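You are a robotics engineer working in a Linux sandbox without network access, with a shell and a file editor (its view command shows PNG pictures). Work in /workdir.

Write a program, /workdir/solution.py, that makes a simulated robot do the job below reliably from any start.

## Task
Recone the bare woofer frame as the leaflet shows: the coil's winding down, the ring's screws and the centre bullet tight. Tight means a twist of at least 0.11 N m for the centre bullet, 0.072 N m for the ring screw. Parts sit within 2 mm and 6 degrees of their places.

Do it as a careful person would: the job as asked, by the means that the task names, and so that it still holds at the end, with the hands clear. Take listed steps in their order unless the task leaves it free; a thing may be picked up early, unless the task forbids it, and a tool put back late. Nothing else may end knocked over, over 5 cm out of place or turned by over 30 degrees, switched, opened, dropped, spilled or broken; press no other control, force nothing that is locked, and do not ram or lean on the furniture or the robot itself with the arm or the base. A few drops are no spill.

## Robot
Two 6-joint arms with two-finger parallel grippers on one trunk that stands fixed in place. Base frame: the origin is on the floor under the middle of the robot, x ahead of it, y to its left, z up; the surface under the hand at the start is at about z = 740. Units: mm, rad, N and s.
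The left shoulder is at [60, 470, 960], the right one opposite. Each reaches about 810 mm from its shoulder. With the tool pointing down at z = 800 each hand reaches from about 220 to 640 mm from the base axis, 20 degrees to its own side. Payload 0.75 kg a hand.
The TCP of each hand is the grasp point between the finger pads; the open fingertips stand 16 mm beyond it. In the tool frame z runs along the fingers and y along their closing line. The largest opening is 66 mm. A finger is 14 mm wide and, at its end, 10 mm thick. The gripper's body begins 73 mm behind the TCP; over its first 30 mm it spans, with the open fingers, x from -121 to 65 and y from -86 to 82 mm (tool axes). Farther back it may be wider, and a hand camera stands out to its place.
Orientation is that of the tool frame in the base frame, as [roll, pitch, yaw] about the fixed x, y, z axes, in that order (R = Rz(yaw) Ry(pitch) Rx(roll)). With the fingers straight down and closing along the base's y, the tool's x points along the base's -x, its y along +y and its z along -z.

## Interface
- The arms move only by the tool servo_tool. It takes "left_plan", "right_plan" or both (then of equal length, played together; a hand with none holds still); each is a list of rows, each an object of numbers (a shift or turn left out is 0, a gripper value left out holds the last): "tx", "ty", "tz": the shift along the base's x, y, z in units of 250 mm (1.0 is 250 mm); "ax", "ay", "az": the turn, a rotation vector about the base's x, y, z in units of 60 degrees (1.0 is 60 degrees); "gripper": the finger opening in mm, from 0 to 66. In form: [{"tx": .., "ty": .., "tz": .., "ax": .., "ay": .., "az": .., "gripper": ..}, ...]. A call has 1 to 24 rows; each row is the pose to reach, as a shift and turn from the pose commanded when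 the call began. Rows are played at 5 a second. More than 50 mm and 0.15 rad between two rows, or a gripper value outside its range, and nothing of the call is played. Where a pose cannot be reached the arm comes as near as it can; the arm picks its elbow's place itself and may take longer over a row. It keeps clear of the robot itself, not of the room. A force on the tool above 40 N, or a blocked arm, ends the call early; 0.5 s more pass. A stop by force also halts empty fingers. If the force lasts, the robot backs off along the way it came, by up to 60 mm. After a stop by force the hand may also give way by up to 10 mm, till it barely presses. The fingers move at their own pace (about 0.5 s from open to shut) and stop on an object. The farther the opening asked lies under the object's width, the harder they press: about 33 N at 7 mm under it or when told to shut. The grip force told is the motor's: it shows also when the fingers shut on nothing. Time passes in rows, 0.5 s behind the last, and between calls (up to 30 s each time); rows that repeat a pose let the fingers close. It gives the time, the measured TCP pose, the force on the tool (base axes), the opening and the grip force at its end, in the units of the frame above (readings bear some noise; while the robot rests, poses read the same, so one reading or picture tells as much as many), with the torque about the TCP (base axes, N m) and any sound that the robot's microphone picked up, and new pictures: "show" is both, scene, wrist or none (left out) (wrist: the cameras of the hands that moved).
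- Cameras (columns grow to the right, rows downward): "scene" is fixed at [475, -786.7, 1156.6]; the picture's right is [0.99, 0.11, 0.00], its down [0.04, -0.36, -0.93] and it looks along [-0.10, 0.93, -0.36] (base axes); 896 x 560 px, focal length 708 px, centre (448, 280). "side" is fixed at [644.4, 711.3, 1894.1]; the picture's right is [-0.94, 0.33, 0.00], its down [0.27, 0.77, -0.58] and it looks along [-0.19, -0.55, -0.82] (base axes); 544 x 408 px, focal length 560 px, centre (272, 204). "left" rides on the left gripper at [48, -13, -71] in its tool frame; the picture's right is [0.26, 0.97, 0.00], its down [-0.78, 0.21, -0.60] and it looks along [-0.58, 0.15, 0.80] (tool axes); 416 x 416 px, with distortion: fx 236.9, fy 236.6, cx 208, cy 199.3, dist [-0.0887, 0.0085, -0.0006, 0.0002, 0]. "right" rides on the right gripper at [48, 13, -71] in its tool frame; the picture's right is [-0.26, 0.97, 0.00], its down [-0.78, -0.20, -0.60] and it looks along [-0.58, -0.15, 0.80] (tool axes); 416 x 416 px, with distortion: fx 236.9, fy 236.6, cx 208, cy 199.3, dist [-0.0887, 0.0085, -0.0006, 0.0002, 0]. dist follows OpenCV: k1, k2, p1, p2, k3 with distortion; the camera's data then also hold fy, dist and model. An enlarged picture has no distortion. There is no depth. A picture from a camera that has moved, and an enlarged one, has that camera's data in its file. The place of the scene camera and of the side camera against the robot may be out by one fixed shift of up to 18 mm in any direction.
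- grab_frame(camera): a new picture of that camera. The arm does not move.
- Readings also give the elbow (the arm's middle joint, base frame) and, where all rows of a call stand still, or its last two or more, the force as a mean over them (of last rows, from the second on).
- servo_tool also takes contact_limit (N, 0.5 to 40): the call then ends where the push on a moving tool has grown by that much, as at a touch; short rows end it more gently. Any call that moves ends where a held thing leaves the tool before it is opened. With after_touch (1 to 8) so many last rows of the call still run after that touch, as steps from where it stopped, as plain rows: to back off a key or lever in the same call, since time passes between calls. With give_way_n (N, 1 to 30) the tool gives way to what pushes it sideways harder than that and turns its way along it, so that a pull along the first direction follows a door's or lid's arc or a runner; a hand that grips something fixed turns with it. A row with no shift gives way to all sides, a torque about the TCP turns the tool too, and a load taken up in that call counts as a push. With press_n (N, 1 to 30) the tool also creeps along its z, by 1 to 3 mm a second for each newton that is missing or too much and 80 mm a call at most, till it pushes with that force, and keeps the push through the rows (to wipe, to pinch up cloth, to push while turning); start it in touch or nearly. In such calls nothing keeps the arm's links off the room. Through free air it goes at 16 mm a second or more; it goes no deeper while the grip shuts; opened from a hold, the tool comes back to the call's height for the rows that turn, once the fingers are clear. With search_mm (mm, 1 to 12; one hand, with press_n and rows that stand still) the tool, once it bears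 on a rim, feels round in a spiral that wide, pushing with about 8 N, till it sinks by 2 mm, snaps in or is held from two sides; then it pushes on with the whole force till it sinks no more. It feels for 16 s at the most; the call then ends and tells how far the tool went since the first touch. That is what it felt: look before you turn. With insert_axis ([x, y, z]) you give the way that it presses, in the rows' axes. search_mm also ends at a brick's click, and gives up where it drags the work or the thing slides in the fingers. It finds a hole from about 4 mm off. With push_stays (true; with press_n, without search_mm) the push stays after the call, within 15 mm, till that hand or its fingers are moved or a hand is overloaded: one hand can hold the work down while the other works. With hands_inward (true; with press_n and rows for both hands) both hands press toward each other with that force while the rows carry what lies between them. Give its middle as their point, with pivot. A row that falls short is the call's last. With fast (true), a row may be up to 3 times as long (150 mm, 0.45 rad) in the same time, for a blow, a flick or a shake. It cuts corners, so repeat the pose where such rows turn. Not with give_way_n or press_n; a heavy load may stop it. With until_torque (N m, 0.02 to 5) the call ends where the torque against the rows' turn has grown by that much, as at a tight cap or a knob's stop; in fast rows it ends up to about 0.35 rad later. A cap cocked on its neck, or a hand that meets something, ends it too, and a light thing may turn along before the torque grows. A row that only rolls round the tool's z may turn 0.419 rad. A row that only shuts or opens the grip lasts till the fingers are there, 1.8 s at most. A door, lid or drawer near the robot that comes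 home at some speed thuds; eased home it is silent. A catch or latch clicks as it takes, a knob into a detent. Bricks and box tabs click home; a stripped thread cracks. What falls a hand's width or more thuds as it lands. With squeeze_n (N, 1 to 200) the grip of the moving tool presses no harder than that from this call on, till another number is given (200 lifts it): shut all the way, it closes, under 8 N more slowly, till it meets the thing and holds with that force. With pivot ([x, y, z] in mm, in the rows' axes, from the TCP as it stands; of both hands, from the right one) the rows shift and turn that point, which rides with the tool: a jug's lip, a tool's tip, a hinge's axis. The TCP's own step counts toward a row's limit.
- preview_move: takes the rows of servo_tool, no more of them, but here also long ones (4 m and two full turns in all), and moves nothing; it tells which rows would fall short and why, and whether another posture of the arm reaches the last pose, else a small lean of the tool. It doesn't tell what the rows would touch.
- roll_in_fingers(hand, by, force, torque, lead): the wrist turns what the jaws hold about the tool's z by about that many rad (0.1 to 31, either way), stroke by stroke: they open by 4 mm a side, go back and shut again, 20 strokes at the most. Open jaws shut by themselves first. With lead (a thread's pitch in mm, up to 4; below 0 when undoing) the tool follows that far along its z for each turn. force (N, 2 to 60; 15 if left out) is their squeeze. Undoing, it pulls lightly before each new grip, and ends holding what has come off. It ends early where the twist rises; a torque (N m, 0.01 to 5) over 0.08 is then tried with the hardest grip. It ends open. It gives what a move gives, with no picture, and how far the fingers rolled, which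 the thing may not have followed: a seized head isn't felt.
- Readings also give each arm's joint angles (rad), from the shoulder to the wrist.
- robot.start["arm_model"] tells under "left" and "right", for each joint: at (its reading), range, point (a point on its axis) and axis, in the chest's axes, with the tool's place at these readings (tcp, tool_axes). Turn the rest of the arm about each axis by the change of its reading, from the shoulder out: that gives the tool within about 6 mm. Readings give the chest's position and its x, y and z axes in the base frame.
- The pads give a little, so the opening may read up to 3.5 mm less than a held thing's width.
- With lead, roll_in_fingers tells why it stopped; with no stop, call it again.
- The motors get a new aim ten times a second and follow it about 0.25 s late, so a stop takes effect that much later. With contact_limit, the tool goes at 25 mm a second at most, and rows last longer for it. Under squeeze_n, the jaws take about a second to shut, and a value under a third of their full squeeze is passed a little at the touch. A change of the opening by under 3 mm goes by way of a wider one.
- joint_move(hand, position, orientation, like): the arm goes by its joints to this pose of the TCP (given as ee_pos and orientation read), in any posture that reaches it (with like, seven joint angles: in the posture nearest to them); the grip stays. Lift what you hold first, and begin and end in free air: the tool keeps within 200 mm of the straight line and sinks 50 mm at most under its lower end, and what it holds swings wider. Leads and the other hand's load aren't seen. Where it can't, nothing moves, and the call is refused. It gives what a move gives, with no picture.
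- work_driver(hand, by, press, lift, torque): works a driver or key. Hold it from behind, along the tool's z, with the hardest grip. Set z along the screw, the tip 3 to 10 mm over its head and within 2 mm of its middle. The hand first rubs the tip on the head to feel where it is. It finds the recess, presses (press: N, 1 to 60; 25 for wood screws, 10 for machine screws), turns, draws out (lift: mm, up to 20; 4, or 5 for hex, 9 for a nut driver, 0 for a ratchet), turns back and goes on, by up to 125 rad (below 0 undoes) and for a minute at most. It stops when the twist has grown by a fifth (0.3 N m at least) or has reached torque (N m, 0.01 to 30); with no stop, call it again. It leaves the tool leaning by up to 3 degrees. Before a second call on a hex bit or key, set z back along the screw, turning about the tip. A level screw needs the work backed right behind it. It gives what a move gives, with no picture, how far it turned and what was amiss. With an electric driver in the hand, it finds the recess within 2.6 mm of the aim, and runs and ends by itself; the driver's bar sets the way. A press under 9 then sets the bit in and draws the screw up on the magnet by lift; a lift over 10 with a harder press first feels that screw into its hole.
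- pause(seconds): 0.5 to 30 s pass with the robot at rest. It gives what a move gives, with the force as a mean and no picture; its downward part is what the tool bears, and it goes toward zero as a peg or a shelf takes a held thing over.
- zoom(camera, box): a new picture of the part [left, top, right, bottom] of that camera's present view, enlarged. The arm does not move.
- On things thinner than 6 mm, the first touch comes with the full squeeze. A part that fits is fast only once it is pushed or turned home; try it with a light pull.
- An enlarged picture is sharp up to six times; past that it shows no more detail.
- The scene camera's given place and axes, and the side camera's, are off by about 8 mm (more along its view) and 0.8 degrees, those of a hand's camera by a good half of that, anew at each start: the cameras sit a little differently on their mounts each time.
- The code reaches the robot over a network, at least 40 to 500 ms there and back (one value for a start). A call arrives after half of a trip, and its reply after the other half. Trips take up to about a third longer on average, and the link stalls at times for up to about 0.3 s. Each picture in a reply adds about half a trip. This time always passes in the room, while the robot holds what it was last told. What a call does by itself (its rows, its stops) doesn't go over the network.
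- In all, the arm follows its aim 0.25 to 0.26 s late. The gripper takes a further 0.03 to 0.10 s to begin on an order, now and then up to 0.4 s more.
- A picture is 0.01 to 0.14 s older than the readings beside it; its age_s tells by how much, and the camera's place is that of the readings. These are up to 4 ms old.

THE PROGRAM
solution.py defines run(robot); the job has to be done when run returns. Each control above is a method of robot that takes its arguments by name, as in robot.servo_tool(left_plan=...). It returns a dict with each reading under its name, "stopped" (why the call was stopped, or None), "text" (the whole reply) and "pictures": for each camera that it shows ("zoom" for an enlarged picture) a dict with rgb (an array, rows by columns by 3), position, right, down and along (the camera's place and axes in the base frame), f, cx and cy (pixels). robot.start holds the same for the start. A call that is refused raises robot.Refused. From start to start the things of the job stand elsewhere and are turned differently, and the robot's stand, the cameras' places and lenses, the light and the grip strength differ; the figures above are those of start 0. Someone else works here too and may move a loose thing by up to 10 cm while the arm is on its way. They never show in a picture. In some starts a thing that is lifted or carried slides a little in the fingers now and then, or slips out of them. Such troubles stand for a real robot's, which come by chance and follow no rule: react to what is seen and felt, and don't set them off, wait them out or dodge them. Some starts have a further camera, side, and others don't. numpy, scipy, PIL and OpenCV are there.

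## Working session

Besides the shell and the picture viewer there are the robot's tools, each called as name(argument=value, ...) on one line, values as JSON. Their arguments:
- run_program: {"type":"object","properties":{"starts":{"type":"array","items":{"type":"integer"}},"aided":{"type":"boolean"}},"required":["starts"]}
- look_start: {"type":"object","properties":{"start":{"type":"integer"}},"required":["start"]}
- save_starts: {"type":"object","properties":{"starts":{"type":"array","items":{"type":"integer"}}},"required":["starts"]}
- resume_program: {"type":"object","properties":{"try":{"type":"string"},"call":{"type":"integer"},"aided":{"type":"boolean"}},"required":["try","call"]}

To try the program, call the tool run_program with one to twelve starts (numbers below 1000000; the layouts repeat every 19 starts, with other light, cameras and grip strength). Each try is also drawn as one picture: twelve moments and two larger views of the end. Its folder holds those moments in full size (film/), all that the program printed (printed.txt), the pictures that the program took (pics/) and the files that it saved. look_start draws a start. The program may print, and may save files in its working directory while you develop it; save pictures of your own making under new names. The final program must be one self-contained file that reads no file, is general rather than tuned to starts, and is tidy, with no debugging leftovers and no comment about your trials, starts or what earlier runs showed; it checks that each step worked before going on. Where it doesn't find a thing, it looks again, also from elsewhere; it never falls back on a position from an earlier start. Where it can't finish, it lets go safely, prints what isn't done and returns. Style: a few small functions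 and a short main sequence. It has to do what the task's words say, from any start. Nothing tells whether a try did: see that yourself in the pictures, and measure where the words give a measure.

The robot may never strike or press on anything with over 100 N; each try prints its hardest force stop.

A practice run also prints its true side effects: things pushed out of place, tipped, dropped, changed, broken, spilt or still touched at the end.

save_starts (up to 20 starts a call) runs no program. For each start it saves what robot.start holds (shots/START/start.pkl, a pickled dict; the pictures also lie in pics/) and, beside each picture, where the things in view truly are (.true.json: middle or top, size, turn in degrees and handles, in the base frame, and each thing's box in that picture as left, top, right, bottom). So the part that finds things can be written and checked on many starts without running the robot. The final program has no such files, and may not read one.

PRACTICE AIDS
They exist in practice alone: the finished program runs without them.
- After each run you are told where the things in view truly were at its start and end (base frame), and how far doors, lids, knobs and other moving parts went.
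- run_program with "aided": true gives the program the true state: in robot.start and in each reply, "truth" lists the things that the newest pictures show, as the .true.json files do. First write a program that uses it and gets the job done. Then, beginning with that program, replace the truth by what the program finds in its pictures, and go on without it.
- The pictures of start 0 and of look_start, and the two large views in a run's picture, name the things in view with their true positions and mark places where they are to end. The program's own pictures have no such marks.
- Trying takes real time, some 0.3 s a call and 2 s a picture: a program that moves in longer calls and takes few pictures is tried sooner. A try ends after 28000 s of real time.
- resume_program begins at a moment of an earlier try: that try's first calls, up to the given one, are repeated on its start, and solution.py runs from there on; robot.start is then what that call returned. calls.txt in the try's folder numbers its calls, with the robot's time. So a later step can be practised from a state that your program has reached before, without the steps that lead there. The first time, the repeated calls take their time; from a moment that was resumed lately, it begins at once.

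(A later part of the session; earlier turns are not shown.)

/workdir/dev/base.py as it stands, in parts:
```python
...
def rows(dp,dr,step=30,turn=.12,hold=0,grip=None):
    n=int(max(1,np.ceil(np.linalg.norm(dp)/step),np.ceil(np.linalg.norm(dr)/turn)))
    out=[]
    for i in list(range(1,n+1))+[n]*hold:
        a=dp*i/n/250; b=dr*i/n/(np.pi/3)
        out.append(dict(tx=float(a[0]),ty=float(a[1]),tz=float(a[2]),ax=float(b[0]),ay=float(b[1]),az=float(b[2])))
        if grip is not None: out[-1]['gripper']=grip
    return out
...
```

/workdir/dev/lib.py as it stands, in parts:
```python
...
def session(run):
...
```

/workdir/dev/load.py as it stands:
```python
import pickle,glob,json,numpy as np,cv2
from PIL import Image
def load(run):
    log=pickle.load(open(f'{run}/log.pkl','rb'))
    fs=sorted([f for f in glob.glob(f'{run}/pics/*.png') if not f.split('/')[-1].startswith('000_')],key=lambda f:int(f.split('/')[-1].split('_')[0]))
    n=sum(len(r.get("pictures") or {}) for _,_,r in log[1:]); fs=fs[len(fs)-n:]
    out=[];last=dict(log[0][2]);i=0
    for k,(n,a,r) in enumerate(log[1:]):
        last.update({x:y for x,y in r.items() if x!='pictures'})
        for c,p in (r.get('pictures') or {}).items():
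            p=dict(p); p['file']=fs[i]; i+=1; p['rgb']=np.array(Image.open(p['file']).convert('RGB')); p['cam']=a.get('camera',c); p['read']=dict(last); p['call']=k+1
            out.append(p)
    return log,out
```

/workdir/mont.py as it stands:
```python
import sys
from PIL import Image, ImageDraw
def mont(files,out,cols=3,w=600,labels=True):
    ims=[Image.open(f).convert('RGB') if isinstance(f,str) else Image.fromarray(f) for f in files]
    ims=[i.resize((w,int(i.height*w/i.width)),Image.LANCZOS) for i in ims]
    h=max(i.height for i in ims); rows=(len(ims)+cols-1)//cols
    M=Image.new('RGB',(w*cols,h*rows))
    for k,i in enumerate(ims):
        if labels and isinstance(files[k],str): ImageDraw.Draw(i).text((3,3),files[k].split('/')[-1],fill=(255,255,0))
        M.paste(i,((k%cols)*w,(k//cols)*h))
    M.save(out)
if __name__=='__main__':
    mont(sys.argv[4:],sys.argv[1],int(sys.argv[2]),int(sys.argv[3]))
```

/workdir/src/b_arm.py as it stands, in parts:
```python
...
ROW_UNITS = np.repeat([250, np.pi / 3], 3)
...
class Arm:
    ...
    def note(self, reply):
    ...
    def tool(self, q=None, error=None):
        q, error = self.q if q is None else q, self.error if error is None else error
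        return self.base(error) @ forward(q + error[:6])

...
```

run_program(starts=[0,1,2,3,4,5,6,8,11,14,15,17], aided=true)

```text
start 0: the program crashed; ended at 151 s after 76 calls; force stops 1, the hardest at 40 N; side effects: none; picture: runs/024_start0/film.png
truly, at the start (base frame, mm): bare woofer frame middle [360.0, -36.0, 776.0], turned -84.0 degrees; voice coil middle [370.0, 335.0, 760.0], turned 162.0 degrees; spider ring middle [331.0, 232.0, 754.0], turned -90.0 degrees; paper cone middle [497.0, 289.0, 754.0], turned -97.0 degrees; clamp ring middle [356.0, -215.0, 744.0], turned -88.0 degrees; centre bullet middle [605.0, -184.0, 777.0], turned -32.0 degrees; ring screw middle [470.0, -179.0, 749.0], turned -28.0 degrees; ring screw middle [520.0, 70.0, 749.0], turned -96.0 degrees; ring screw middle [472.0, -54.0, 749.0], turned 24.0 degrees; ring screw middle [468.0, -250.0, 749.0], turned -104.0 degrees; electric cross screwdriver middle [549.0, -247.0, 899.0], turned -90.0 degrees; way bar (green end pushed in: it drives in; red: o middle [544.0, -247.0, 848.0], slid to 5.0 (shut -5.0, open 5.0); cross screwdriver middle [550.0, -334.0, 841.0], turned -90.0 degrees; electric cross screwdriver shaft middle [550.0, -247.0, 795.0], turned to -0.0 degrees (shut 0.0, open 360.0)
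truly, at the end (base frame, mm): bare woofer frame middle [360.0, -36.0, 776.0], turned -84.0 degrees; voice coil middle [370.0, 335.0, 760.0], turned 162.0 degrees; spider ring middle [331.0, 232.0, 754.0], turned -90.0 degrees; paper cone middle [497.0, 289.0, 754.0], turned -97.0 degrees; clamp ring middle [356.0, -215.0, 744.0], turned -88.0 degrees; centre bullet middle [605.0, -184.0, 777.0], turned -32.0 degrees; ring screw middle [470.0, -179.0, 749.0], turned -28.0 degrees; ring screw middle [520.0, 70.0, 749.0], turned -96.0 degrees; ring screw middle [472.0, -54.0, 749.0], turned 24.0 degrees; ring screw middle [468.0, -250.0, 749.0], turned -104.0 degrees; electric cross screwdriver middle [549.0, -247.0, 899.0], turned -90.0 degrees; way bar (green end pushed in: it drives in; red: o middle [544.0, -247.0, 848.0], slid to 5.0 (shut -5.0, open 5.0); electric cross screwdriver shaft middle [550.0, -247.0, 795.0], turned to -0.0 degrees (shut 0.0, open 360.0); cross screwdriver middle [550.0, -334.0, 841.0], turned -90.0 degrees; scrap tray middle [420.0, -590.0, 754.0], turned -90.0 degrees
truly, parts that move: way bar (green end pushed in: it drives in; red: o slides from -5 (shut) to 5 (open) mm: 5 at the start, 5 to 5 on the way, 5 at the end; electric cross screwdriver shaft turns from 0 (shut) to 360 (open) degrees: -0 at the start, -0 to -0 on the way, -0 at the end
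Traceback (most recent call last):
  File "solution.py", line 801, in run
    travel(arm,rm,t); v,at,q=sight(arm,arms,frame); tag(f'{nm} frame {q:.2f}',at,arm); say(round(q,2),gap(frame.at,at)[:3])
    ~~~~~~^^^^^^^^^^
  File "solution.py", line 604, in travel
    raise Trouble(f"the {arm.name} arm was stopped on its way: {arm.reply['stopped']}")
<run_path>.Trouble: the left arm was stopped on its way: stopped in row 3 (left hand): the force on the tool passed its limit at 40 N (the readings are from after the stop); the commanded pose is now the measured one

start 1: the program crashed; ended at 272 s after 126 calls; force stops 0; side effects: none; picture: runs/024_start1/film.png
truly, at the start (base frame, mm): bare woofer frame middle [359.0, 81.0, 776.0], turned -102.0 degrees; voice coil middle [403.0, 203.0, 760.0], turned -100.0 degrees; spider ring middle [338.0, 323.0, 754.0], turned -87.0 degrees; paper cone middle [495.0, 355.0, 754.0], turned -139.0 degrees; clamp ring middle [392.0, -195.0, 744.0], turned 4.0 degrees; centre bullet middle [504.0, -91.0, 777.0], turned -97.0 degrees; ring screw middle [574.0, 85.0, 749.0], turned -17.0 degrees; ring screw middle [382.0, -83.0, 749.0], turned 5.0 degrees; ring screw middle [560.0, 216.0, 749.0], turned -150.0 degrees; ring screw middle [494.0, 101.0, 749.0], turned 118.0 degrees; electric cross screwdriver middle [549.0, -148.0, 899.0], turned -90.0 degrees; way bar (green end pushed in: it drives in; red: o middle [544.0, -148.0, 848.0], slid to 5.0 (shut -5.0, open 5.0); cross screwdriver middle [550.0, -234.0, 841.0], turned -90.0 degrees; electric cross screwdriver shaft middle [550.0, -148.0, 795.0], turned to -0.0 degrees (shut 0.0, open 360.0); leaflet middle [746.0, 225.0, 873.0], turned -84.0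 degrees
truly, at the end (base frame, mm): bare woofer frame middle [359.0, 81.0, 776.0], turned -102.0 degrees; voice coil middle [403.0, 203.0, 760.0], turned -100.0 degrees; spider ring middle [338.0, 323.0, 754.0], turned -87.0 degrees; paper cone middle [495.0, 355.0, 754.0], turned -139.0 degrees; clamp ring middle [392.0, -195.0, 744.0], turned 4.0 degrees; centre bullet middle [504.0, -91.0, 777.0], turned -97.0 degrees; ring screw middle [574.0, 85.0, 749.0], turned -17.0 degrees; ring screw middle [382.0, -83.0, 749.0], turned 5.0 degrees; ring screw middle [560.0, 216.0, 749.0], turned -150.0 degrees; ring screw middle [494.0, 101.0, 749.0], turned 118.0 degrees; scrap tray middle [420.0, -490.0, 754.0], turned -90.0 degrees; cross screwdriver middle [550.0, -234.0, 841.0], turned -90.0 degrees; electric cross screwdriver middle [549.0, -148.0, 899.0], turned -90.0 degrees; way bar (green end pushed in: it drives in; red: o middle [544.0, -148.0, 848.0], slid to 5.0 (shut -5.0, open 5.0)
truly, parts that move: way bar (green end pushed in: it drives in; red: o slides from -5 (shut) to 5 (open) mm: 5 at the start, 5 to 5 on the way, 5 at the end; electric cross screwdriver shaft turns from 0 (shut) to 360 (open) degrees: -0 at the start, -0 to -0 on the way, -0 at the end
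Traceback (most recent call last):
  File "solution.py", line 805, in run
    say(truth_now(R))
        ^^^^^^^^^
NameError: name 'truth_now' is not defined

start 2: the program crashed; ended at 253 s after 131 calls; force stops 0; side effects: none; picture: runs/024_start2/film.png
truly, at the start (base frame, mm): bare woofer frame middle [371.0, 114.0, 776.0], turned -177.0 degrees; voice coil middle [504.0, 117.0, 760.0], turned -15.0 degrees; spider ring middle [329.0, 324.0, 754.0], turned -94.0 degrees; paper cone middle [470.0, 334.0, 758.0], turned 40.0 degrees; clamp ring middle [387.0, -117.0, 744.0], turned -52.0 degrees; centre bullet middle [519.0, 179.0, 777.0], turned 157.0 degrees; ring screw middle [295.0, -64.0, 749.0], turned 105.0 degrees; ring screw middle [471.0, 210.0, 749.0], turned -37.0 degrees; ring screw middle [491.0, 49.0, 749.0], turned 20.0 degrees; ring screw middle [481.0, -68.0, 749.0], turned -44.0 degrees; electric cross screwdriver middle [549.0, -147.0, 899.0], turned -90.0 degrees; way bar (green end pushed in: it drives in; red: o middle [544.0, -147.0, 848.0], slid to 5.0 (shut -5.0, open 5.0); cross screwdriver middle [550.0, -234.0, 841.0], turned -90.0 degrees; electric cross screwdriver shaft middle [550.0, -147.0, 795.0], turned to -0.0 degrees (shut 0.0, open 360.0)
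truly, at the end (base frame, mm): bare woofer frame middle [371.0, 114.0, 776.0], turned -177.0 degrees; voice coil middle [504.0, 117.0, 760.0], turned -15.0 degrees; spider ring middle [329.0, 324.0, 754.0], turned -94.0 degrees; paper cone middle [470.0, 334.0, 758.0], turned 40.0 degrees; clamp ring middle [387.0, -117.0, 744.0], turned -52.0 degrees; centre bullet middle [519.0, 179.0, 777.0], turned 157.0 degrees; ring screw middle [295.0, -64.0, 749.0], turned 105.0 degrees; ring screw middle [471.0, 210.0, 749.0], turned -37.0 degrees; ring screw middle [491.0, 49.0, 749.0], turned 20.0 degrees; ring screw middle [481.0, -68.0, 749.0], turned -44.0 degrees; scrap tray middle [420.0, -490.0, 754.0], turned -90.0 degrees; cross screwdriver middle [550.0, -234.0, 841.0], turned -90.0 degrees; electric cross screwdriver middle [549.0, -147.0, 899.0], turned -90.0 degrees; way bar (green end pushed in: it drives in; red: o middle [544.0, -147.0, 848.0], slid to 5.0 (shut -5.0, open 5.0)
truly, parts that move: way bar (green end pushed in: it drives in; red: o slides from -5 (shut) to 5 (open) mm: 5 at the start, 5 to 5 on the way, 5 at the end; electric cross screwdriver shaft turns from 0 (shut) to 360 (open) degrees: -0 at the start, -0 to -0 on the way, -0 at the end
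Traceback (most recent call last):
  File "solution.py", line 805, in run
    say(truth_now(R))
        ^^^^^^^^^
NameError: name 'truth_now' is not defined

start 3: the program crashed; ended at 254 s after 129 calls; force stops 0; side effects: none; picture: runs/024_start3/film.png
truly, at the start (base frame, mm): bare woofer frame middle [395.0, -33.0, 776.0], turned 97.0 degrees; voice coil middle [346.0, 326.0, 760.0], turned 85.0 degrees; spider ring middle [330.0, 224.0, 754.0], turned -93.0 degrees; paper cone middle [502.0, 287.0, 754.0], turned 58.0 degrees; clamp ring middle [405.0, -257.0, 744.0], turned -79.0 degrees; centre bullet middle [555.0, 13.0, 777.0], turned -114.0 degrees; ring screw middle [563.0, 138.0, 749.0], turned 44.0 degrees; ring screw middle [329.0, 124.0, 749.0], turned -111.0 degrees; ring screw middle [434.0, -302.0, 748.0], turned 99.0 degrees; ring screw middle [502.0, 87.0, 749.0], turned 119.0 degrees; electric cross screwdriver middle [549.0, -248.0, 899.0], turned -90.0 degrees; way bar (green end pushed in: it drives in; red: o middle [544.0, -248.0, 848.0], slid to 5.0 (shut -5.0, open 5.0); cross screwdriver middle [550.0, -334.0, 841.0], turned -90.0 degrees; electric cross screwdriver shaft middle [550.0, -248.0, 795.0], turned to -0.0 degrees (shut 0.0, open 360.0)
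truly, at the end (base frame, mm): bare woofer frame middle [395.0, -33.0, 776.0], turned 97.0 degrees; voice coil middle [346.0, 326.0, 760.0], turned 85.0 degrees; spider ring middle [330.0, 224.0, 754.0], turned -93.0 degrees; paper cone middle [502.0, 287.0, 754.0], turned 58.0 degrees; clamp ring middle [405.0, -257.0, 744.0], turned -79.0 degrees; centre bullet middle [555.0, 13.0, 777.0], turned -114.0 degrees; ring screw middle [563.0, 138.0, 749.0], turned 44.0 degrees; ring screw middle [329.0, 124.0, 749.0], turned -111.0 degrees; ring screw middle [434.0, -302.0, 748.0], turned 99.0 degrees; ring screw middle [502.0, 87.0, 749.0], turned 119.0 degrees; cross screwdriver middle [550.0, -334.0, 841.0], turned -90.0 degrees; electric cross screwdriver middle [549.0, -248.0, 899.0], turned -90.0 degrees; way bar (green end pushed in: it drives in; red: o middle [544.0, -248.0, 848.0], slid to 5.0 (shut -5.0, open 5.0); electric cross screwdriver shaft middle [550.0, -248.0, 795.0], turned to -0.0 degrees (shut 0.0, open 360.0); scrap tray middle [420.0, -590.0, 754.0], turned -90.0 degrees
truly, parts that move: way bar (green end pushed in: it drives in; red: o slides from -5 (shut) to 5 (open) mm: 5 at the start, 5 to 5 on the way, 5 at the end; electric cross screwdriver shaft turns from 0 (shut) to 360 (open) degrees: -0 at the start, -0 to -0 on the way, -0 at the end
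Traceback (most recent call last):
  File "solution.py", line 805, in run
    say(truth_now(R))
        ^^^^^^^^^
NameError: name 'truth_now' is not defined

start 4: the program crashed; ended at 295 s after 132 calls; force stops 0; side effects: none; picture: runs/024_start4/film.png
truly, at the start (base frame, mm): bare woofer frame middle [412.0, 29.0, 776.0], turned -86.0 degrees; voice coil middle [373.0, 170.0, 760.0], turned -99.0 degrees; spider ring middle [388.0, 285.0, 754.0], turned -99.0 degrees; paper cone middle [569.0, 221.0, 759.0], turned -20.0 degrees; clamp ring middle [446.0, -176.0, 744.0], turned -85.0 degrees; centre bullet middle [591.0, 89.0, 777.0], turned 45.0 degrees; ring screw middle [424.0, 189.0, 749.0], turned -112.0 degrees; ring screw middle [518.0, 8.0, 749.0], turned 101.0 degrees; ring screw middle [475.0, -80.0, 749.0], turned 157.0 degrees; ring screw middle [362.0, -79.0, 749.0], turned 10.0 degrees; electric cross screwdriver middle [599.0, -198.0, 899.0], turned -90.0 degrees; way bar (green end pushed in: it drives in; red: o middle [594.0, -198.0, 848.0], slid to 5.0 (shut -5.0, open 5.0); electric cross screwdriver shaft middle [600.0, -198.0, 795.0], turned to -0.0 degrees (shut 0.0, open 360.0); cross screwdriver middle [600.0, -284.0, 841.0], turned -90.0 degrees
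truly, at the end (base frame, mm): bare woofer frame middle [412.0, 29.0, 776.0], turned -86.0 degrees; voice coil middle [373.0, 170.0, 760.0], turned -99.0 degrees; spider ring middle [388.0, 285.0, 754.0], turned -99.0 degrees; paper cone middle [569.0, 221.0, 759.0], turned -20.0 degrees; clamp ring middle [446.0, -176.0, 744.0], turned -85.0 degrees; centre bullet middle [591.0, 89.0, 777.0], turned 45.0 degrees; ring screw middle [424.0, 189.0, 749.0], turned -112.0 degrees; ring screw middle [518.0, 8.0, 749.0], turned 101.0 degrees; ring screw middle [475.0, -80.0, 749.0], turned 157.0 degrees; ring screw middle [362.0, -79.0, 749.0], turned 10.0 degrees; cross screwdriver middle [600.0, -284.0, 841.0], turned -90.0 degrees; electric cross screwdriver middle [599.0, -198.0, 899.0], turned -90.0 degrees; scrap tray middle [470.0, -540.0, 754.0], turned -90.0 degrees; way bar (green end pushed in: it drives in; red: o middle [594.0, -198.0, 848.0], slid to 5.0 (shut -5.0, open 5.0); electric cross screwdriver shaft middle [600.0, -198.0, 795.0], turned to -0.0 degrees (shut 0.0, open 360.0)
truly, parts that move: way bar (green end pushed in: it drives in; red: o slides from -5 (shut) to 5 (open) mm: 5 at the start, 5 to 5 on the way, 5 at the end; electric cross screwdriver shaft turns from 0 (shut) to 360 (open) degrees: -0 at the start, -0 to -0 on the way, -0 at the end
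Traceback (most recent call last):
  File "solution.py", line 805, in run
    say(truth_now(R))
        ^^^^^^^^^
NameError: name 'truth_now' is not defined

start 5: the program crashed; ended at 308 s after 137 calls; force stops 0; side effects: none; picture: runs/024_start5/film.png
truly, at the start (base frame, mm): bare woofer frame middle [373.0, 53.0, 776.0], turned -94.0 degrees; voice coil middle [492.0, 117.0, 760.0], turned 159.0 degrees; spider ring middle [333.0, 283.0, 754.0], turned -95.0 degrees; paper cone middle [475.0, 230.0, 762.0], turned -90.0 degrees; clamp ring middle [377.0, -219.0, 744.0], turned -133.0 degrees; centre bullet middle [570.0, 113.0, 777.0], turned -121.0 degrees; ring screw middle [314.0, -57.0, 749.0], turned -1.0 degrees; ring screw middle [558.0, 57.0, 749.0], turned 14.0 degrees; ring screw middle [483.0, -17.0, 749.0], turned 89.0 degrees; ring screw middle [462.0, -52.0, 749.0], turned 172.0 degrees; electric cross screwdriver middle [549.0, -198.0, 899.0], turned -90.0 degrees; way bar (green end pushed in: it drives in; red: o middle [544.0, -198.0, 848.0], slid to 5.0 (shut -5.0, open 5.0); cross screwdriver middle [550.0, -284.0, 841.0], turned -90.0 degrees; electric cross screwdriver shaft middle [550.0, -198.0, 795.0], turned to -0.0 degrees (shut 0.0, open 360.0)
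truly, at the end (base frame, mm): bare woofer frame middle [373.0, 53.0, 776.0], turned -94.0 degrees; voice coil middle [492.0, 117.0, 760.0], turned 159.0 degrees; spider ring middle [333.0, 283.0, 754.0], turned -95.0 degrees; paper cone middle [475.0, 230.0, 762.0], turned -90.0 degrees; clamp ring middle [377.0, -219.0, 744.0], turned -133.0 degrees; centre bullet middle [570.0, 113.0, 777.0], turned -121.0 degrees; ring screw middle [314.0, -57.0, 749.0], turned -1.0 degrees; ring screw middle [558.0, 57.0, 749.0], turned 14.0 degrees; ring screw middle [483.0, -17.0, 749.0], turned 89.0 degrees; ring screw middle [462.0, -52.0, 749.0], turned 172.0 degrees; cross screwdriver middle [550.0, -284.0, 841.0], turned -90.0 degrees; electric cross screwdriver middle [549.0, -198.0, 899.0], turned -90.0 degrees; scrap tray middle [420.0, -540.0, 754.0], turned -90.0 degrees; way bar (green end pushed in: it drives in; red: o middle [544.0, -198.0, 848.0], slid to 5.0 (shut -5.0, open 5.0); electric cross screwdriver shaft middle [550.0, -198.0, 795.0], turned to -0.0 degrees (shut 0.0, open 360.0)
truly, parts that move: way bar (green end pushed in: it drives in; red: o slides from -5 (shut) to 5 (open) mm: 5 at the start, 5 to 5 on the way, 5 at the end; electric cross screwdriver shaft turns from 0 (shut) to 360 (open) degrees: -0 at the start, -0 to -0 on the way, -0 at the end
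Traceback (most recent call last):
  File "solution.py", line 805, in run
    say(truth_now(R))
        ^^^^^^^^^
NameError: name 'truth_now' is not defined

start 6: the program crashed; ended at 248 s after 132 calls; force stops 0; side effects: none; picture: runs/024_start6/film.png
truly, at the start (base frame, mm): bare woofer frame middle [415.0, -112.0, 776.0], turned -92.0 degrees; voice coil middle [342.0, 29.0, 760.0], turned -29.0 degrees; spider ring middle [335.0, 130.0, 754.0], turned -90.0 degrees; paper cone middle [520.0, 119.0, 755.0], turned 146.0 degrees; clamp ring middle [371.0, -304.0, 744.0], turned -77.0 degrees; centre bullet middle [550.0, -53.0, 777.0], turned 63.0 degrees; ring screw middle [579.0, -105.0, 749.0], turned 92.0 degrees; ring screw middle [547.0, -91.0, 749.0], turned 139.0 degrees; ring screw middle [282.0, -98.0, 749.0], turned -39.0 degrees; ring screw middle [609.0, -137.0, 749.0], turned -2.0 degrees; electric cross screwdriver middle [549.0, -348.0, 899.0], turned -90.0 degrees; way bar (green end pushed in: it drives in; red: o middle [544.0, -348.0, 848.0], slid to 5.0 (shut -5.0, open 5.0); cross screwdriver middle [550.0, -434.0, 841.0], turned -90.0 degrees; electric cross screwdriver shaft middle [550.0, -348.0, 795.0], turned to -0.0 degrees (shut 0.0, open 360.0); leaflet middle [763.0, -44.0, 873.0], turned -85.0 degrees; scrap tray middle [420.0, -690.0, 754.0], turned -90.0 degrees
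truly, at the end (base frame, mm): bare woofer frame middle [415.0, -112.0, 776.0], turned -92.0 degrees; voice coil middle [342.0, 29.0, 760.0], turned -29.0 degrees; spider ring middle [335.0, 130.0, 754.0], turned -90.0 degrees; paper cone middle [520.0, 119.0, 755.0], turned 146.0 degrees; clamp ring middle [371.0, -304.0, 744.0], turned -77.0 degrees; centre bullet middle [550.0, -53.0, 777.0], turned 63.0 degrees; ring screw middle [579.0, -105.0, 749.0], turned 92.0 degrees; ring screw middle [547.0, -91.0, 749.0], turned 139.0 degrees; ring screw middle [282.0, -98.0, 749.0], turned -39.0 degrees; ring screw middle [609.0, -137.0, 749.0], turned -2.0 degrees; electric cross screwdriver middle [549.0, -348.0, 899.0], turned -90.0 degrees; cross screwdriver middle [550.0, -434.0, 841.0], turned -90.0 degrees; way bar (green end pushed in: it drives in; red: o middle [544.0, -348.0, 848.0], slid to 5.0 (shut -5.0, open 5.0); electric cross screwdriver shaft middle [550.0, -348.0, 795.0], turned to -0.0 degrees (shut 0.0, open 360.0); scrap tray middle [420.0, -690.0, 754.0], turned -90.0 degrees
truly, parts that move: way bar (green end pushed in: it drives in; red: o slides from -5 (shut) to 5 (open) mm: 5 at the start, 5 to 5 on the way, 5 at the end; electric cross screwdriver shaft turns from 0 (shut) to 360 (open) degrees: -0 at the start, -0 to -0 on the way, -0 at the end
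Traceback (most recent call last):
  File "solution.py", line 805, in run
    say(truth_now(R))
        ^^^^^^^^^
NameError: name 'truth_now' is not defined

start 8: the program crashed; ended at 270 s after 129 calls; force stops 0; side effects: none; picture: runs/024_start8/film.png
truly, at the start (base frame, mm): bare woofer frame middle [365.0, -76.0, 776.0], turned 85.0 degrees; voice coil middle [535.0, -64.0, 760.0], turned 160.0 degrees; spider ring middle [335.0, 130.0, 754.0], turned -90.0 degrees; paper cone middle [517.0, 114.0, 758.0], turned -146.0 degrees; clamp ring middle [385.0, -320.0, 744.0], turned -90.0 degrees; centre bullet middle [573.0, -128.0, 777.0], turned 90.0 degrees; ring screw middle [297.0, 43.0, 749.0], turned 61.0 degrees; ring screw middle [426.0, -426.0, 749.0], turned -48.0 degrees; ring screw middle [477.0, -270.0, 749.0], turned 46.0 degrees; ring screw middle [359.0, -207.0, 749.0], turned -61.0 degrees; electric cross screwdriver middle [549.0, -347.0, 899.0], turned -90.0 degrees; way bar (green end pushed in: it drives in; red: o middle [544.0, -347.0, 848.0], slid to 5.0 (shut -5.0, open 5.0); cross screwdriver middle [550.0, -434.0, 841.0], turned -90.0 degrees; electric cross screwdriver shaft middle [550.0, -347.0, 795.0], turned to -0.0 degrees (shut 0.0, open 360.0)
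truly, at the end (base frame, mm): bare woofer frame middle [365.0, -76.0, 776.0], turned 85.0 degrees; voice coil middle [535.0, -64.0, 760.0], turned 160.0 degrees; spider ring middle [335.0, 130.0, 754.0], turned -90.0 degrees; paper cone middle [517.0, 114.0, 758.0], turned -146.0 degrees; clamp ring middle [385.0, -320.0, 744.0], turned -90.0 degrees; centre bullet middle [573.0, -128.0, 777.0], turned 90.0 degrees; ring screw middle [297.0, 43.0, 749.0], turned 61.0 degrees; ring screw middle [426.0, -426.0, 749.0], turned -48.0 degrees; ring screw middle [477.0, -270.0, 749.0], turned 46.0 degrees; ring screw middle [359.0, -207.0, 749.0], turned -61.0 degrees; electric cross screwdriver middle [549.0, -347.0, 899.0], turned -90.0 degrees; cross screwdriver middle [550.0, -434.0, 841.0], turned -90.0 degrees; way bar (green end pushed in: it drives in; red: o middle [544.0, -347.0, 848.0], slid to 5.0 (shut -5.0, open 5.0); electric cross screwdriver shaft middle [550.0, -347.0, 795.0], turned to -0.0 degrees (shut 0.0, open 360.0)
truly, parts that move: way bar (green end pushed in: it drives in; red: o slides from -5 (shut) to 5 (open) mm: 5 at the start, 5 to 5 on the way, 5 at the end; electric cross screwdriver shaft turns from 0 (shut) to 360 (open) degrees: -0 at the start, -0 to -0 on the way, -0 at the end
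Traceback (most recent call last):
  File "solution.py", line 805, in run
    say(truth_now(R))
        ^^^^^^^^^
NameError: name 'truth_now' is not defined

start 11: the program crashed; ended at 301 s after 127 calls; force stops 0; side effects: none; picture: runs/024_start11/film.png
truly, at the start (base frame, mm): bare woofer frame middle [343.0, 54.0, 776.0], turned 180.0 degrees; voice coil middle [418.0, 180.0, 760.0], turned 100.0 degrees; spider ring middle [281.0, 273.0, 754.0], turned -90.0 degrees; paper cone middle [432.0, 289.0, 755.0], turned -172.0 degrees; clamp ring middle [320.0, -139.0, 744.0], turned -78.0 degrees; centre bullet middle [490.0, 83.0, 777.0], turned -170.0 degrees; ring screw middle [300.0, -242.0, 749.0], turned -24.0 degrees; ring screw middle [446.0, 66.0, 749.0], turned 107.0 degrees; ring screw middle [487.0, 193.0, 749.0], turned 75.0 degrees; ring screw middle [538.0, -5.0, 749.0], turned -108.0 degrees; electric cross screwdriver middle [499.0, -198.0, 899.0], turned -90.0 degrees; way bar (green end pushed in: it drives in; red: o middle [494.0, -198.0, 848.0], slid to 5.0 (shut -5.0, open 5.0); cross screwdriver middle [500.0, -284.0, 841.0], turned -90.0 degrees; electric cross screwdriver shaft middle [500.0, -198.0, 795.0], turned to -0.0 degrees (shut 0.0, open 360.0); leaflet middle [692.0, 25.0, 873.0], turned -98.0 degrees
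truly, at the end (base frame, mm): bare woofer frame middle [343.0, 54.0, 776.0], turned 180.0 degrees; voice coil middle [418.0, 180.0, 760.0], turned 100.0 degrees; spider ring middle [281.0, 273.0, 754.0], turned -90.0 degrees; paper cone middle [432.0, 289.0, 755.0], turned -172.0 degrees; clamp ring middle [320.0, -139.0, 744.0], turned -78.0 degrees; centre bullet middle [490.0, 83.0, 777.0], turned -170.0 degrees; ring screw middle [300.0, -242.0, 749.0], turned -24.0 degrees; ring screw middle [446.0, 66.0, 749.0], turned 107.0 degrees; ring screw middle [487.0, 193.0, 749.0], turned 75.0 degrees; ring screw middle [538.0, -5.0, 749.0], turned -108.0 degrees; cross screwdriver middle [500.0, -284.0, 841.0], turned -90.0 degrees; electric cross screwdriver middle [499.0, -198.0, 899.0], turned -90.0 degrees; scrap tray middle [370.0, -540.0, 754.0], turned -90.0 degrees; way bar (green end pushed in: it drives in; red: o middle [494.0, -198.0, 848.0], slid to 5.0 (shut -5.0, open 5.0); electric cross screwdriver shaft middle [500.0, -198.0, 795.0], turned to -0.0 degrees (shut 0.0, open 360.0)
truly, parts that move: way bar (green end pushed in: it drives in; red: o slides from -5 (shut) to 5 (open) mm: 5 at the start, 5 to 5 on the way, 5 at the end; electric cross screwdriver shaft turns from 0 (shut) to 360 (open) degrees: -0 at the start, -0 to -0 on the way, -0 at the end
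Traceback (most recent call last):
  File "solution.py", line 805, in run
    say(truth_now(R))
        ^^^^^^^^^
NameError: name 'truth_now' is not defined

start 14: the program crashed; ended at 240 s after 124 calls; force stops 0; side effects: none; picture: runs/024_start14/film.png
truly, at the start (base frame, mm): bare woofer frame middle [366.0, -10.0, 776.0], turned -4.0 degrees; voice coil middle [325.0, 119.0, 760.0], turned -123.0 degrees; spider ring middle [327.0, 226.0, 754.0], turned -90.0 degrees; paper cone middle [498.0, 230.0, 758.0], turned -73.0 degrees; clamp ring middle [387.0, -211.0, 744.0], turned -76.0 degrees; centre bullet middle [520.0, 57.0, 777.0], turned -82.0 degrees; ring screw middle [349.0, -216.0, 749.0], turned 72.0 degrees; ring screw middle [470.0, 97.0, 749.0], turned -156.0 degrees; ring screw middle [407.0, 103.0, 749.0], turned 118.0 degrees; ring screw middle [312.0, -189.0, 748.0], turned -112.0 degrees; electric cross screwdriver middle [549.0, -248.0, 899.0], turned -90.0 degrees; way bar (green end pushed in: it drives in; red: o middle [544.0, -248.0, 848.0], slid to 5.0 (shut -5.0, open 5.0); electric cross screwdriver shaft middle [550.0, -248.0, 795.0], turned to -0.0 degrees (shut 0.0, open 360.0); cross screwdriver middle [550.0, -334.0, 841.0], turned -90.0 degrees
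truly, at the end (base frame, mm): bare woofer frame middle [366.0, -10.0, 776.0], turned -4.0 degrees; voice coil middle [325.0, 119.0, 760.0], turned -123.0 degrees; spider ring middle [327.0, 226.0, 754.0], turned -90.0 degrees; paper cone middle [498.0, 230.0, 758.0], turned -73.0 degrees; clamp ring middle [387.0, -211.0, 744.0], turned -76.0 degrees; centre bullet middle [520.0, 57.0, 777.0], turned -82.0 degrees; ring screw middle [349.0, -216.0, 749.0], turned 72.0 degrees; ring screw middle [470.0, 97.0, 749.0], turned -156.0 degrees; ring screw middle [407.0, 103.0, 749.0], turned 118.0 degrees; ring screw middle [312.0, -189.0, 748.0], turned -112.0 degrees; electric cross screwdriver middle [549.0, -248.0, 899.0], turned -90.0 degrees; cross screwdriver middle [550.0, -334.0, 841.0], turned -90.0 degrees; way bar (green end pushed in: it drives in; red: o middle [544.0, -248.0, 848.0], slid to 5.0 (shut -5.0, open 5.0); electric cross screwdriver shaft middle [550.0, -248.0, 795.0], turned to -0.0 degrees (shut 0.0, open 360.0)
truly, parts that move: way bar (green end pushed in: it drives in; red: o slides from -5 (shut) to 5 (open) mm: 5 at the start, 5 to 5 on the way, 5 at the end; electric cross screwdriver shaft turns from 0 (shut) to 360 (open) degrees: -0 at the start, -0 to -0 on the way, -0 at the end
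Traceback (most recent call last):
  File "solution.py", line 805, in run
    say(truth_now(R))
        ^^^^^^^^^
NameError: name 'truth_now' is not defined

start 15: the program crashed; ended at 269 s after 128 calls; force stops 0; side effects: none; picture: runs/024_start15/film.png
truly, at the start (base frame, mm): bare woofer frame middle [356.0, 131.0, 776.0], turned 8.0 degrees; voice coil middle [331.0, 260.0, 760.0], turned -105.0 degrees; spider ring middle [333.0, 327.0, 754.0], turned -89.0 degrees; paper cone middle [483.0, 368.0, 754.0], turned -124.0 degrees; clamp ring middle [383.0, -134.0, 744.0], turned -87.0 degrees; centre bullet middle [475.0, 172.0, 777.0], turned 99.0 degrees; ring screw middle [584.0, 84.0, 749.0], turned -44.0 degrees; ring screw middle [394.0, -7.0, 749.0], turned -123.0 degrees; ring screw middle [484.0, -106.0, 749.0], turned 164.0 degrees; ring screw middle [501.0, 117.0, 749.0], turned -172.0 degrees; electric cross screwdriver middle [549.0, -148.0, 899.0], turned -90.0 degrees; way bar (green end pushed in: it drives in; red: o middle [544.0, -148.0, 848.0], slid to 5.0 (shut -5.0, open 5.0); cross screwdriver middle [550.0, -234.0, 841.0], turned -90.0 degrees; electric cross screwdriver shaft middle [550.0, -148.0, 795.0], turned to -0.0 degrees (shut 0.0, open 360.0); leaflet middle [726.0, 243.0, 873.0], turned -84.0 degrees
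truly, at the end (base frame, mm): bare woofer frame middle [356.0, 131.0, 776.0], turned 8.0 degrees; voice coil middle [331.0, 260.0, 760.0], turned -105.0 degrees; spider ring middle [333.0, 327.0, 754.0], turned -89.0 degrees; paper cone middle [483.0, 368.0, 754.0], turned -124.0 degrees; clamp ring middle [383.0, -134.0, 744.0], turned -87.0 degrees; centre bullet middle [475.0, 172.0, 777.0], turned 99.0 degrees; ring screw middle [584.0, 84.0, 749.0], turned -44.0 degrees; ring screw middle [394.0, -7.0, 749.0], turned -123.0 degrees; ring screw middle [484.0, -106.0, 749.0], turned 164.0 degrees; ring screw middle [501.0, 117.0, 749.0], turned -172.0 degrees; scrap tray middle [420.0, -490.0, 754.0], turned -90.0 degrees; cross screwdriver middle [550.0, -234.0, 841.0], turned -90.0 degrees; electric cross screwdriver middle [549.0, -148.0, 899.0], turned -90.0 degrees
truly, parts that move: way bar (green end pushed in: it drives in; red: o slides from -5 (shut) to 5 (open) mm: 5 at the start, 5 to 5 on the way, 5 at the end; electric cross screwdriver shaft turns from 0 (shut) to 360 (open) degrees: -0 at the start, -0 to -0 on the way, -0 at the end
Traceback (most recent call last):
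  File "solution.py", line 805, in run
    say(truth_now(R))
        ^^^^^^^^^
NameError: name 'truth_now' is not defined

start 17: the program crashed; ended at 259 s after 130 calls; force stops 0; side effects: none; picture: runs/024_start17/film.png
truly, at the start (base frame, mm): bare woofer frame middle [403.0, -22.0, 776.0], turned 4.0 degrees; voice coil middle [569.0, -33.0, 760.0], turned -89.0 degrees; spider ring middle [335.0, 180.0, 754.0], turned -90.0 degrees; paper cone middle [469.0, 179.0, 758.0], turned 119.0 degrees; clamp ring middle [412.0, -326.0, 744.0], turned 88.0 degrees; centre bullet middle [496.0, -188.0, 777.0], turned 47.0 degrees; ring screw middle [613.0, -105.0, 749.0], turned 89.0 degrees; ring screw middle [285.0, 26.0, 749.0], turned -18.0 degrees; ring screw middle [406.0, -171.0, 749.0], turned 11.0 degrees; ring screw middle [370.0, -184.0, 749.0], turned -111.0 degrees; electric cross screwdriver middle [549.0, -298.0, 899.0], turned -90.0 degrees; cross screwdriver middle [550.0, -384.0, 841.0], turned -90.0 degrees; way bar (green end pushed in: it drives in; red: o middle [544.0, -298.0, 848.0], slid to 5.0 (shut -5.0, open 5.0); electric cross screwdriver shaft middle [550.0, -298.0, 795.0], turned to -0.0 degrees (shut 0.0, open 360.0); scrap tray middle [420.0, -640.0, 754.0], turned -90.0 degrees
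truly, at the end (base frame, mm): bare woofer frame middle [403.0, -22.0, 776.0], turned 4.0 degrees; voice coil middle [569.0, -33.0, 760.0], turned -89.0 degrees; spider ring middle [335.0, 180.0, 754.0], turned -90.0 degrees; paper cone middle [469.0, 179.0, 758.0], turned 119.0 degrees; clamp ring middle [412.0, -326.0, 744.0], turned 88.0 degrees; centre bullet middle [496.0, -188.0, 777.0], turned 47.0 degrees; ring screw middle [613.0, -105.0, 749.0], turned 89.0 degrees; ring screw middle [285.0, 26.0, 749.0], turned -18.0 degrees; ring screw middle [406.0, -171.0, 749.0], turned 11.0 degrees; ring screw middle [370.0, -184.0, 749.0], turned -111.0 degrees; electric cross screwdriver middle [549.0, -298.0, 899.0], turned -90.0 degrees; cross screwdriver middle [550.0, -384.0, 841.0], turned -90.0 degrees; way bar (green end pushed in: it drives in; red: o middle [544.0, -298.0, 848.0], slid to 5.0 (shut -5.0, open 5.0); electric cross screwdriver shaft middle [550.0, -298.0, 795.0], turned to -0.0 degrees (shut 0.0, open 360.0); scrap tray middle [420.0, -640.0, 754.0], turned -90.0 degrees
truly, parts that move: way bar (green end pushed in: it drives in; red: o slides from -5 (shut) to 5 (open) mm: 5 at the start, 5 to 5 on the way, 5 at the end; electric cross screwdriver shaft turns from 0 (shut) to 360 (open) degrees: -0 at the start, -0 to -0 on the way, -0 at the end
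Traceback (most recent call last):
  File "solution.py", line 805, in run
    say(truth_now(R))
        ^^^^^^^^^
NameError: name 'truth_now' is not defined
```

```bash
cd /workdir && python3 - <<'E'
import pickle,glob,numpy as np,time
for r in sorted(glob.glob('runs/024_*')):
    try: log=pickle.load(open(r+'/log.pkl','rb'))
    except Exception as e: print(r,e); continue
    w=np.array([x[2]['wall'] for x in log[1:]]); z=np.array([x[0]=='zoom' for x in log[1:]])
    print(r,len(log),time.strftime('%H:%M:%S',time.gmtime(w[0,0])),time.strftime('%H:%M:%S',time.gmtime(w[-1,1])),'cpu',round(w[-1,2]),'zoom',z.sum(),round((w[z,1]-w[z,0]).sum()),'move',round((w[~z,1]-w[~z,0]).sum()),'clock',[x[2]['clock'] for x in log if 'clock' in x[2]][-1])
E
```

```text
runs/024_start0 77 13:18:26 13:21:39 cpu 19 zoom 31 39 move 124 clock 151.4
runs/024_start1 127 13:18:25 13:24:06 cpu 31 zoom 52 80 move 215 clock 271.6
runs/024_start11 128 13:18:52 13:24:44 cpu 31 zoom 52 84 move 225 clock 300.4
runs/024_start14 125 13:19:27 13:24:34 cpu 27 zoom 52 67 move 198 clock 240.2
runs/024_start15 129 13:18:53 13:24:23 cpu 32 zoom 52 74 move 211 clock 268.7
runs/024_start17 131 13:18:54 13:24:24 cpu 30 zoom 52 73 move 212 clock 258.6
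runs/024_start2 132 13:19:23 13:24:44 cpu 31 zoom 52 72 move 204 clock 252.5
runs/024_start3 130 13:18:25 13:23:56 cpu 29 zoom 52 69 move 220 clock 253.8
runs/024_start4 133 13:19:27 13:25:09 cpu 29 zoom 52 77 move 223 clock 294.4
runs/024_start5 138 13:18:25 13:24:57 cpu 31 zoom 52 85 move 256 clock 307.8
runs/024_start6 133 13:18:51 13:24:04 cpu 29 zoom 52 67 move 204 clock 248.0
runs/024_start8 130 13:19:25 13:24:55 cpu 29 zoom 52 76 move 213 clock 270.0
```

```bash
cd /workdir && cat > dev/q17.py <<'E'
exec(open('/workdir/dev/lib.py').read())
log,arms,F,V,tags=session('runs/024_start0'); a=arms['left']
for n,k,r in log[-7:]:
    if n=='servo_tool':
        a.note(r); rows=np.array([[x.get(c,0) for c in('tx','ty','tz','ax','ay','az')] for x in k['left_plan']])*ROW_UNITS
        print(len(rows),a.tool()[:3,3],a.q,np.array(r['left_wrist_force']),r['stopped']); print(rows[:5])
print(open('runs/024_start0/out.txt').read())
E
python3 dev/q17.py; cat runs/024_start4/out.txt
```

```text
7 [ 318.63 -106.95  881.05] [-1.27  0.94  0.73  0.4   1.2  -2.61] [-9.3 34.8 -2.2] None
[[  1.28  -9.68  -6.66   0.06  -0.01  -0.  ]
 [  2.56 -19.35 -13.32   0.12  -0.01  -0.01]
 [  5.68 -33.38 -21.37   0.22  -0.03  -0.  ]
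 [  6.94 -42.74 -28.52   0.33  -0.04   0.01]
 [  5.98 -47.38 -34.75   0.43  -0.06   0.04]]
3 [ 319.72 -110.4   884.99] [-1.27  0.94  0.7   0.4   1.21 -2.61] [-10.4  33.1  -1.4] None
[[ 0.98 -1.49  2.57 -0.01 -0.    0.  ]
 [ 1.97 -2.98  5.14 -0.02 -0.    0.01]
 [ 1.97 -2.98  5.14 -0.02 -0.    0.01]]
4 [ 319.58 -112.25  914.9 ] [-1.27  0.94  0.61  0.39  1.29 -2.58] [-1.9 13.3 -8.7] None
[[-0.05 -0.41 19.9  -0.02 -0.01 -0.  ]
 [-0.1  -0.81 39.81 -0.04 -0.01 -0.  ]
 [-0.38  0.77 52.29 -0.04 -0.01  0.  ]
 [-0.38  0.77 52.29 -0.04 -0.01  0.  ]]
13 [ 319.24 -106.79  909.14] [-1.26  0.92  0.64  0.34  1.28 -2.53] [-9.8 32.6 -5.2] stopped in row 3 (left hand): the force on the tool passed its limit at 40 N (the readings are from after the stop); the commanded pose is now the measured one
[[  2.73   6.94  -9.74   0.02   0.04  -0.03]
 [  5.47  13.87 -19.49   0.05   0.09  -0.06]
 [  7.35  24.54 -46.51   0.1    0.18  -0.12]
 [  9.47  31.44 -52.49   0.11   0.26  -0.18]
 [ 11.15  37.58 -56.62   0.11   0.34  -0.24]]
left high 7
0.94 [ -0.29 -11.5   -1.4 ]
1.0 [ 1.35 10.71 -5.15]
0.97 [ 0.97 -0.27  0.07]
0.86 [ 1.04 -3.01  1.41]
0.93 [ 0.32 -2.86  1.09]
0.88 [-1.29 -1.37  0.91]
0.97 [-0.95 -1.72  1.03]
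rest 0.82 [ 2.53 -1.28  0.71]
right high 7
0.9 [ 0.38  2.62 -0.09]
0.88 [-3.9   0.9   3.21]
0.98 [ 0.35 -0.96 -0.26]
0.93 [-0.35 -1.43 -0.78]
0.98 [-1.09 -0.71 -0.29]
0.97 [-0.68 -0.02 -0.36]
0.98 [-0.96 -0.13 -0.49]
rest 0.82 [ 0.41 -0.64 -0.03]
left low 9
0.96 [ 0.5   0.01 -0.44]
0.92 [ 0.46 -0.26 -0.36]

left high 7
0.3 [46.42 -6.85  8.31]
0.77 [ 33.57  28.8  -19.31]
0.81 [19.88  7.5   4.93]
0.99 [-1.44 -0.59 -1.56]
0.89 [-0.71 -1.82  1.46]
0.95 [-1.91 -0.84  0.94]
1.0 [-1.55  0.27  0.03]
rest 0.86 [-0.9  -1.39  0.69]
right high 7
0.97 [-9.86 10.69 -2.46]
0.84 [ 0.33  3.32 -0.14]
0.86 [-9.31  3.53  4.4 ]
0.96 [-0.   -0.91  0.43]
0.91 [-0.65 -0.42  0.01]
0.94 [-0.56  0.39  0.88]
0.99 [-0.19  0.3   0.64]
rest 0.82 [-0.73  0.31 -1.32]
left low 9
0.9 [ 0.42  0.07 -0.02]
0.92 [ 0.48 -0.05 -0.61]
0.98 [ 0.09 -0.33 -0.14]
0.98 [ 0.25 -0.03 -0.04]
0.93 [-0.1  -0.21 -0.52]
0.9 [-0.3  -0.41  0.4 ]
0.96 [-0.21  0.28 -0.59]
0.67 [-0.96  0.23 -0.18]
0.87 [ 0.09  0.25 -0.72]
rest 0.87 [-0.74  0.09 -0.32]
right low 9
0.83 [ 0.01  0.09 -0.49]
0.89 [-0.46 -0.09 -1.08]
0.79 [-0.16  0.16 -0.43]
0.93 [-0.28  0.29 -0.08]
0.79 [-0.17  0.35 -0.38]
0.97 [-0.1   0.12 -0.26]
0.93 [-0.1   0.03  0.07]
0.93 [-0.5   0.1  -0.01]
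0.96 [-0.06  0.09 -0.14]
rest 0.84 [-0.07  0.41  0.  ]
```

```bash
cd /workdir && cat > dev/q18.py <<'E'
exec(open('/workdir/dev/lib.py').read())
ims=[]
for s in sys.argv[1:]:
    log,arms,F,V,tags=session('runs/024_start'+s)
    ims+=[V[c].rgb for t,c,at in tags if t=='station']
mont(ims,'v/a.png',4,416)
E
python3 dev/q18.py 0 3
```

```text
(no output)
```

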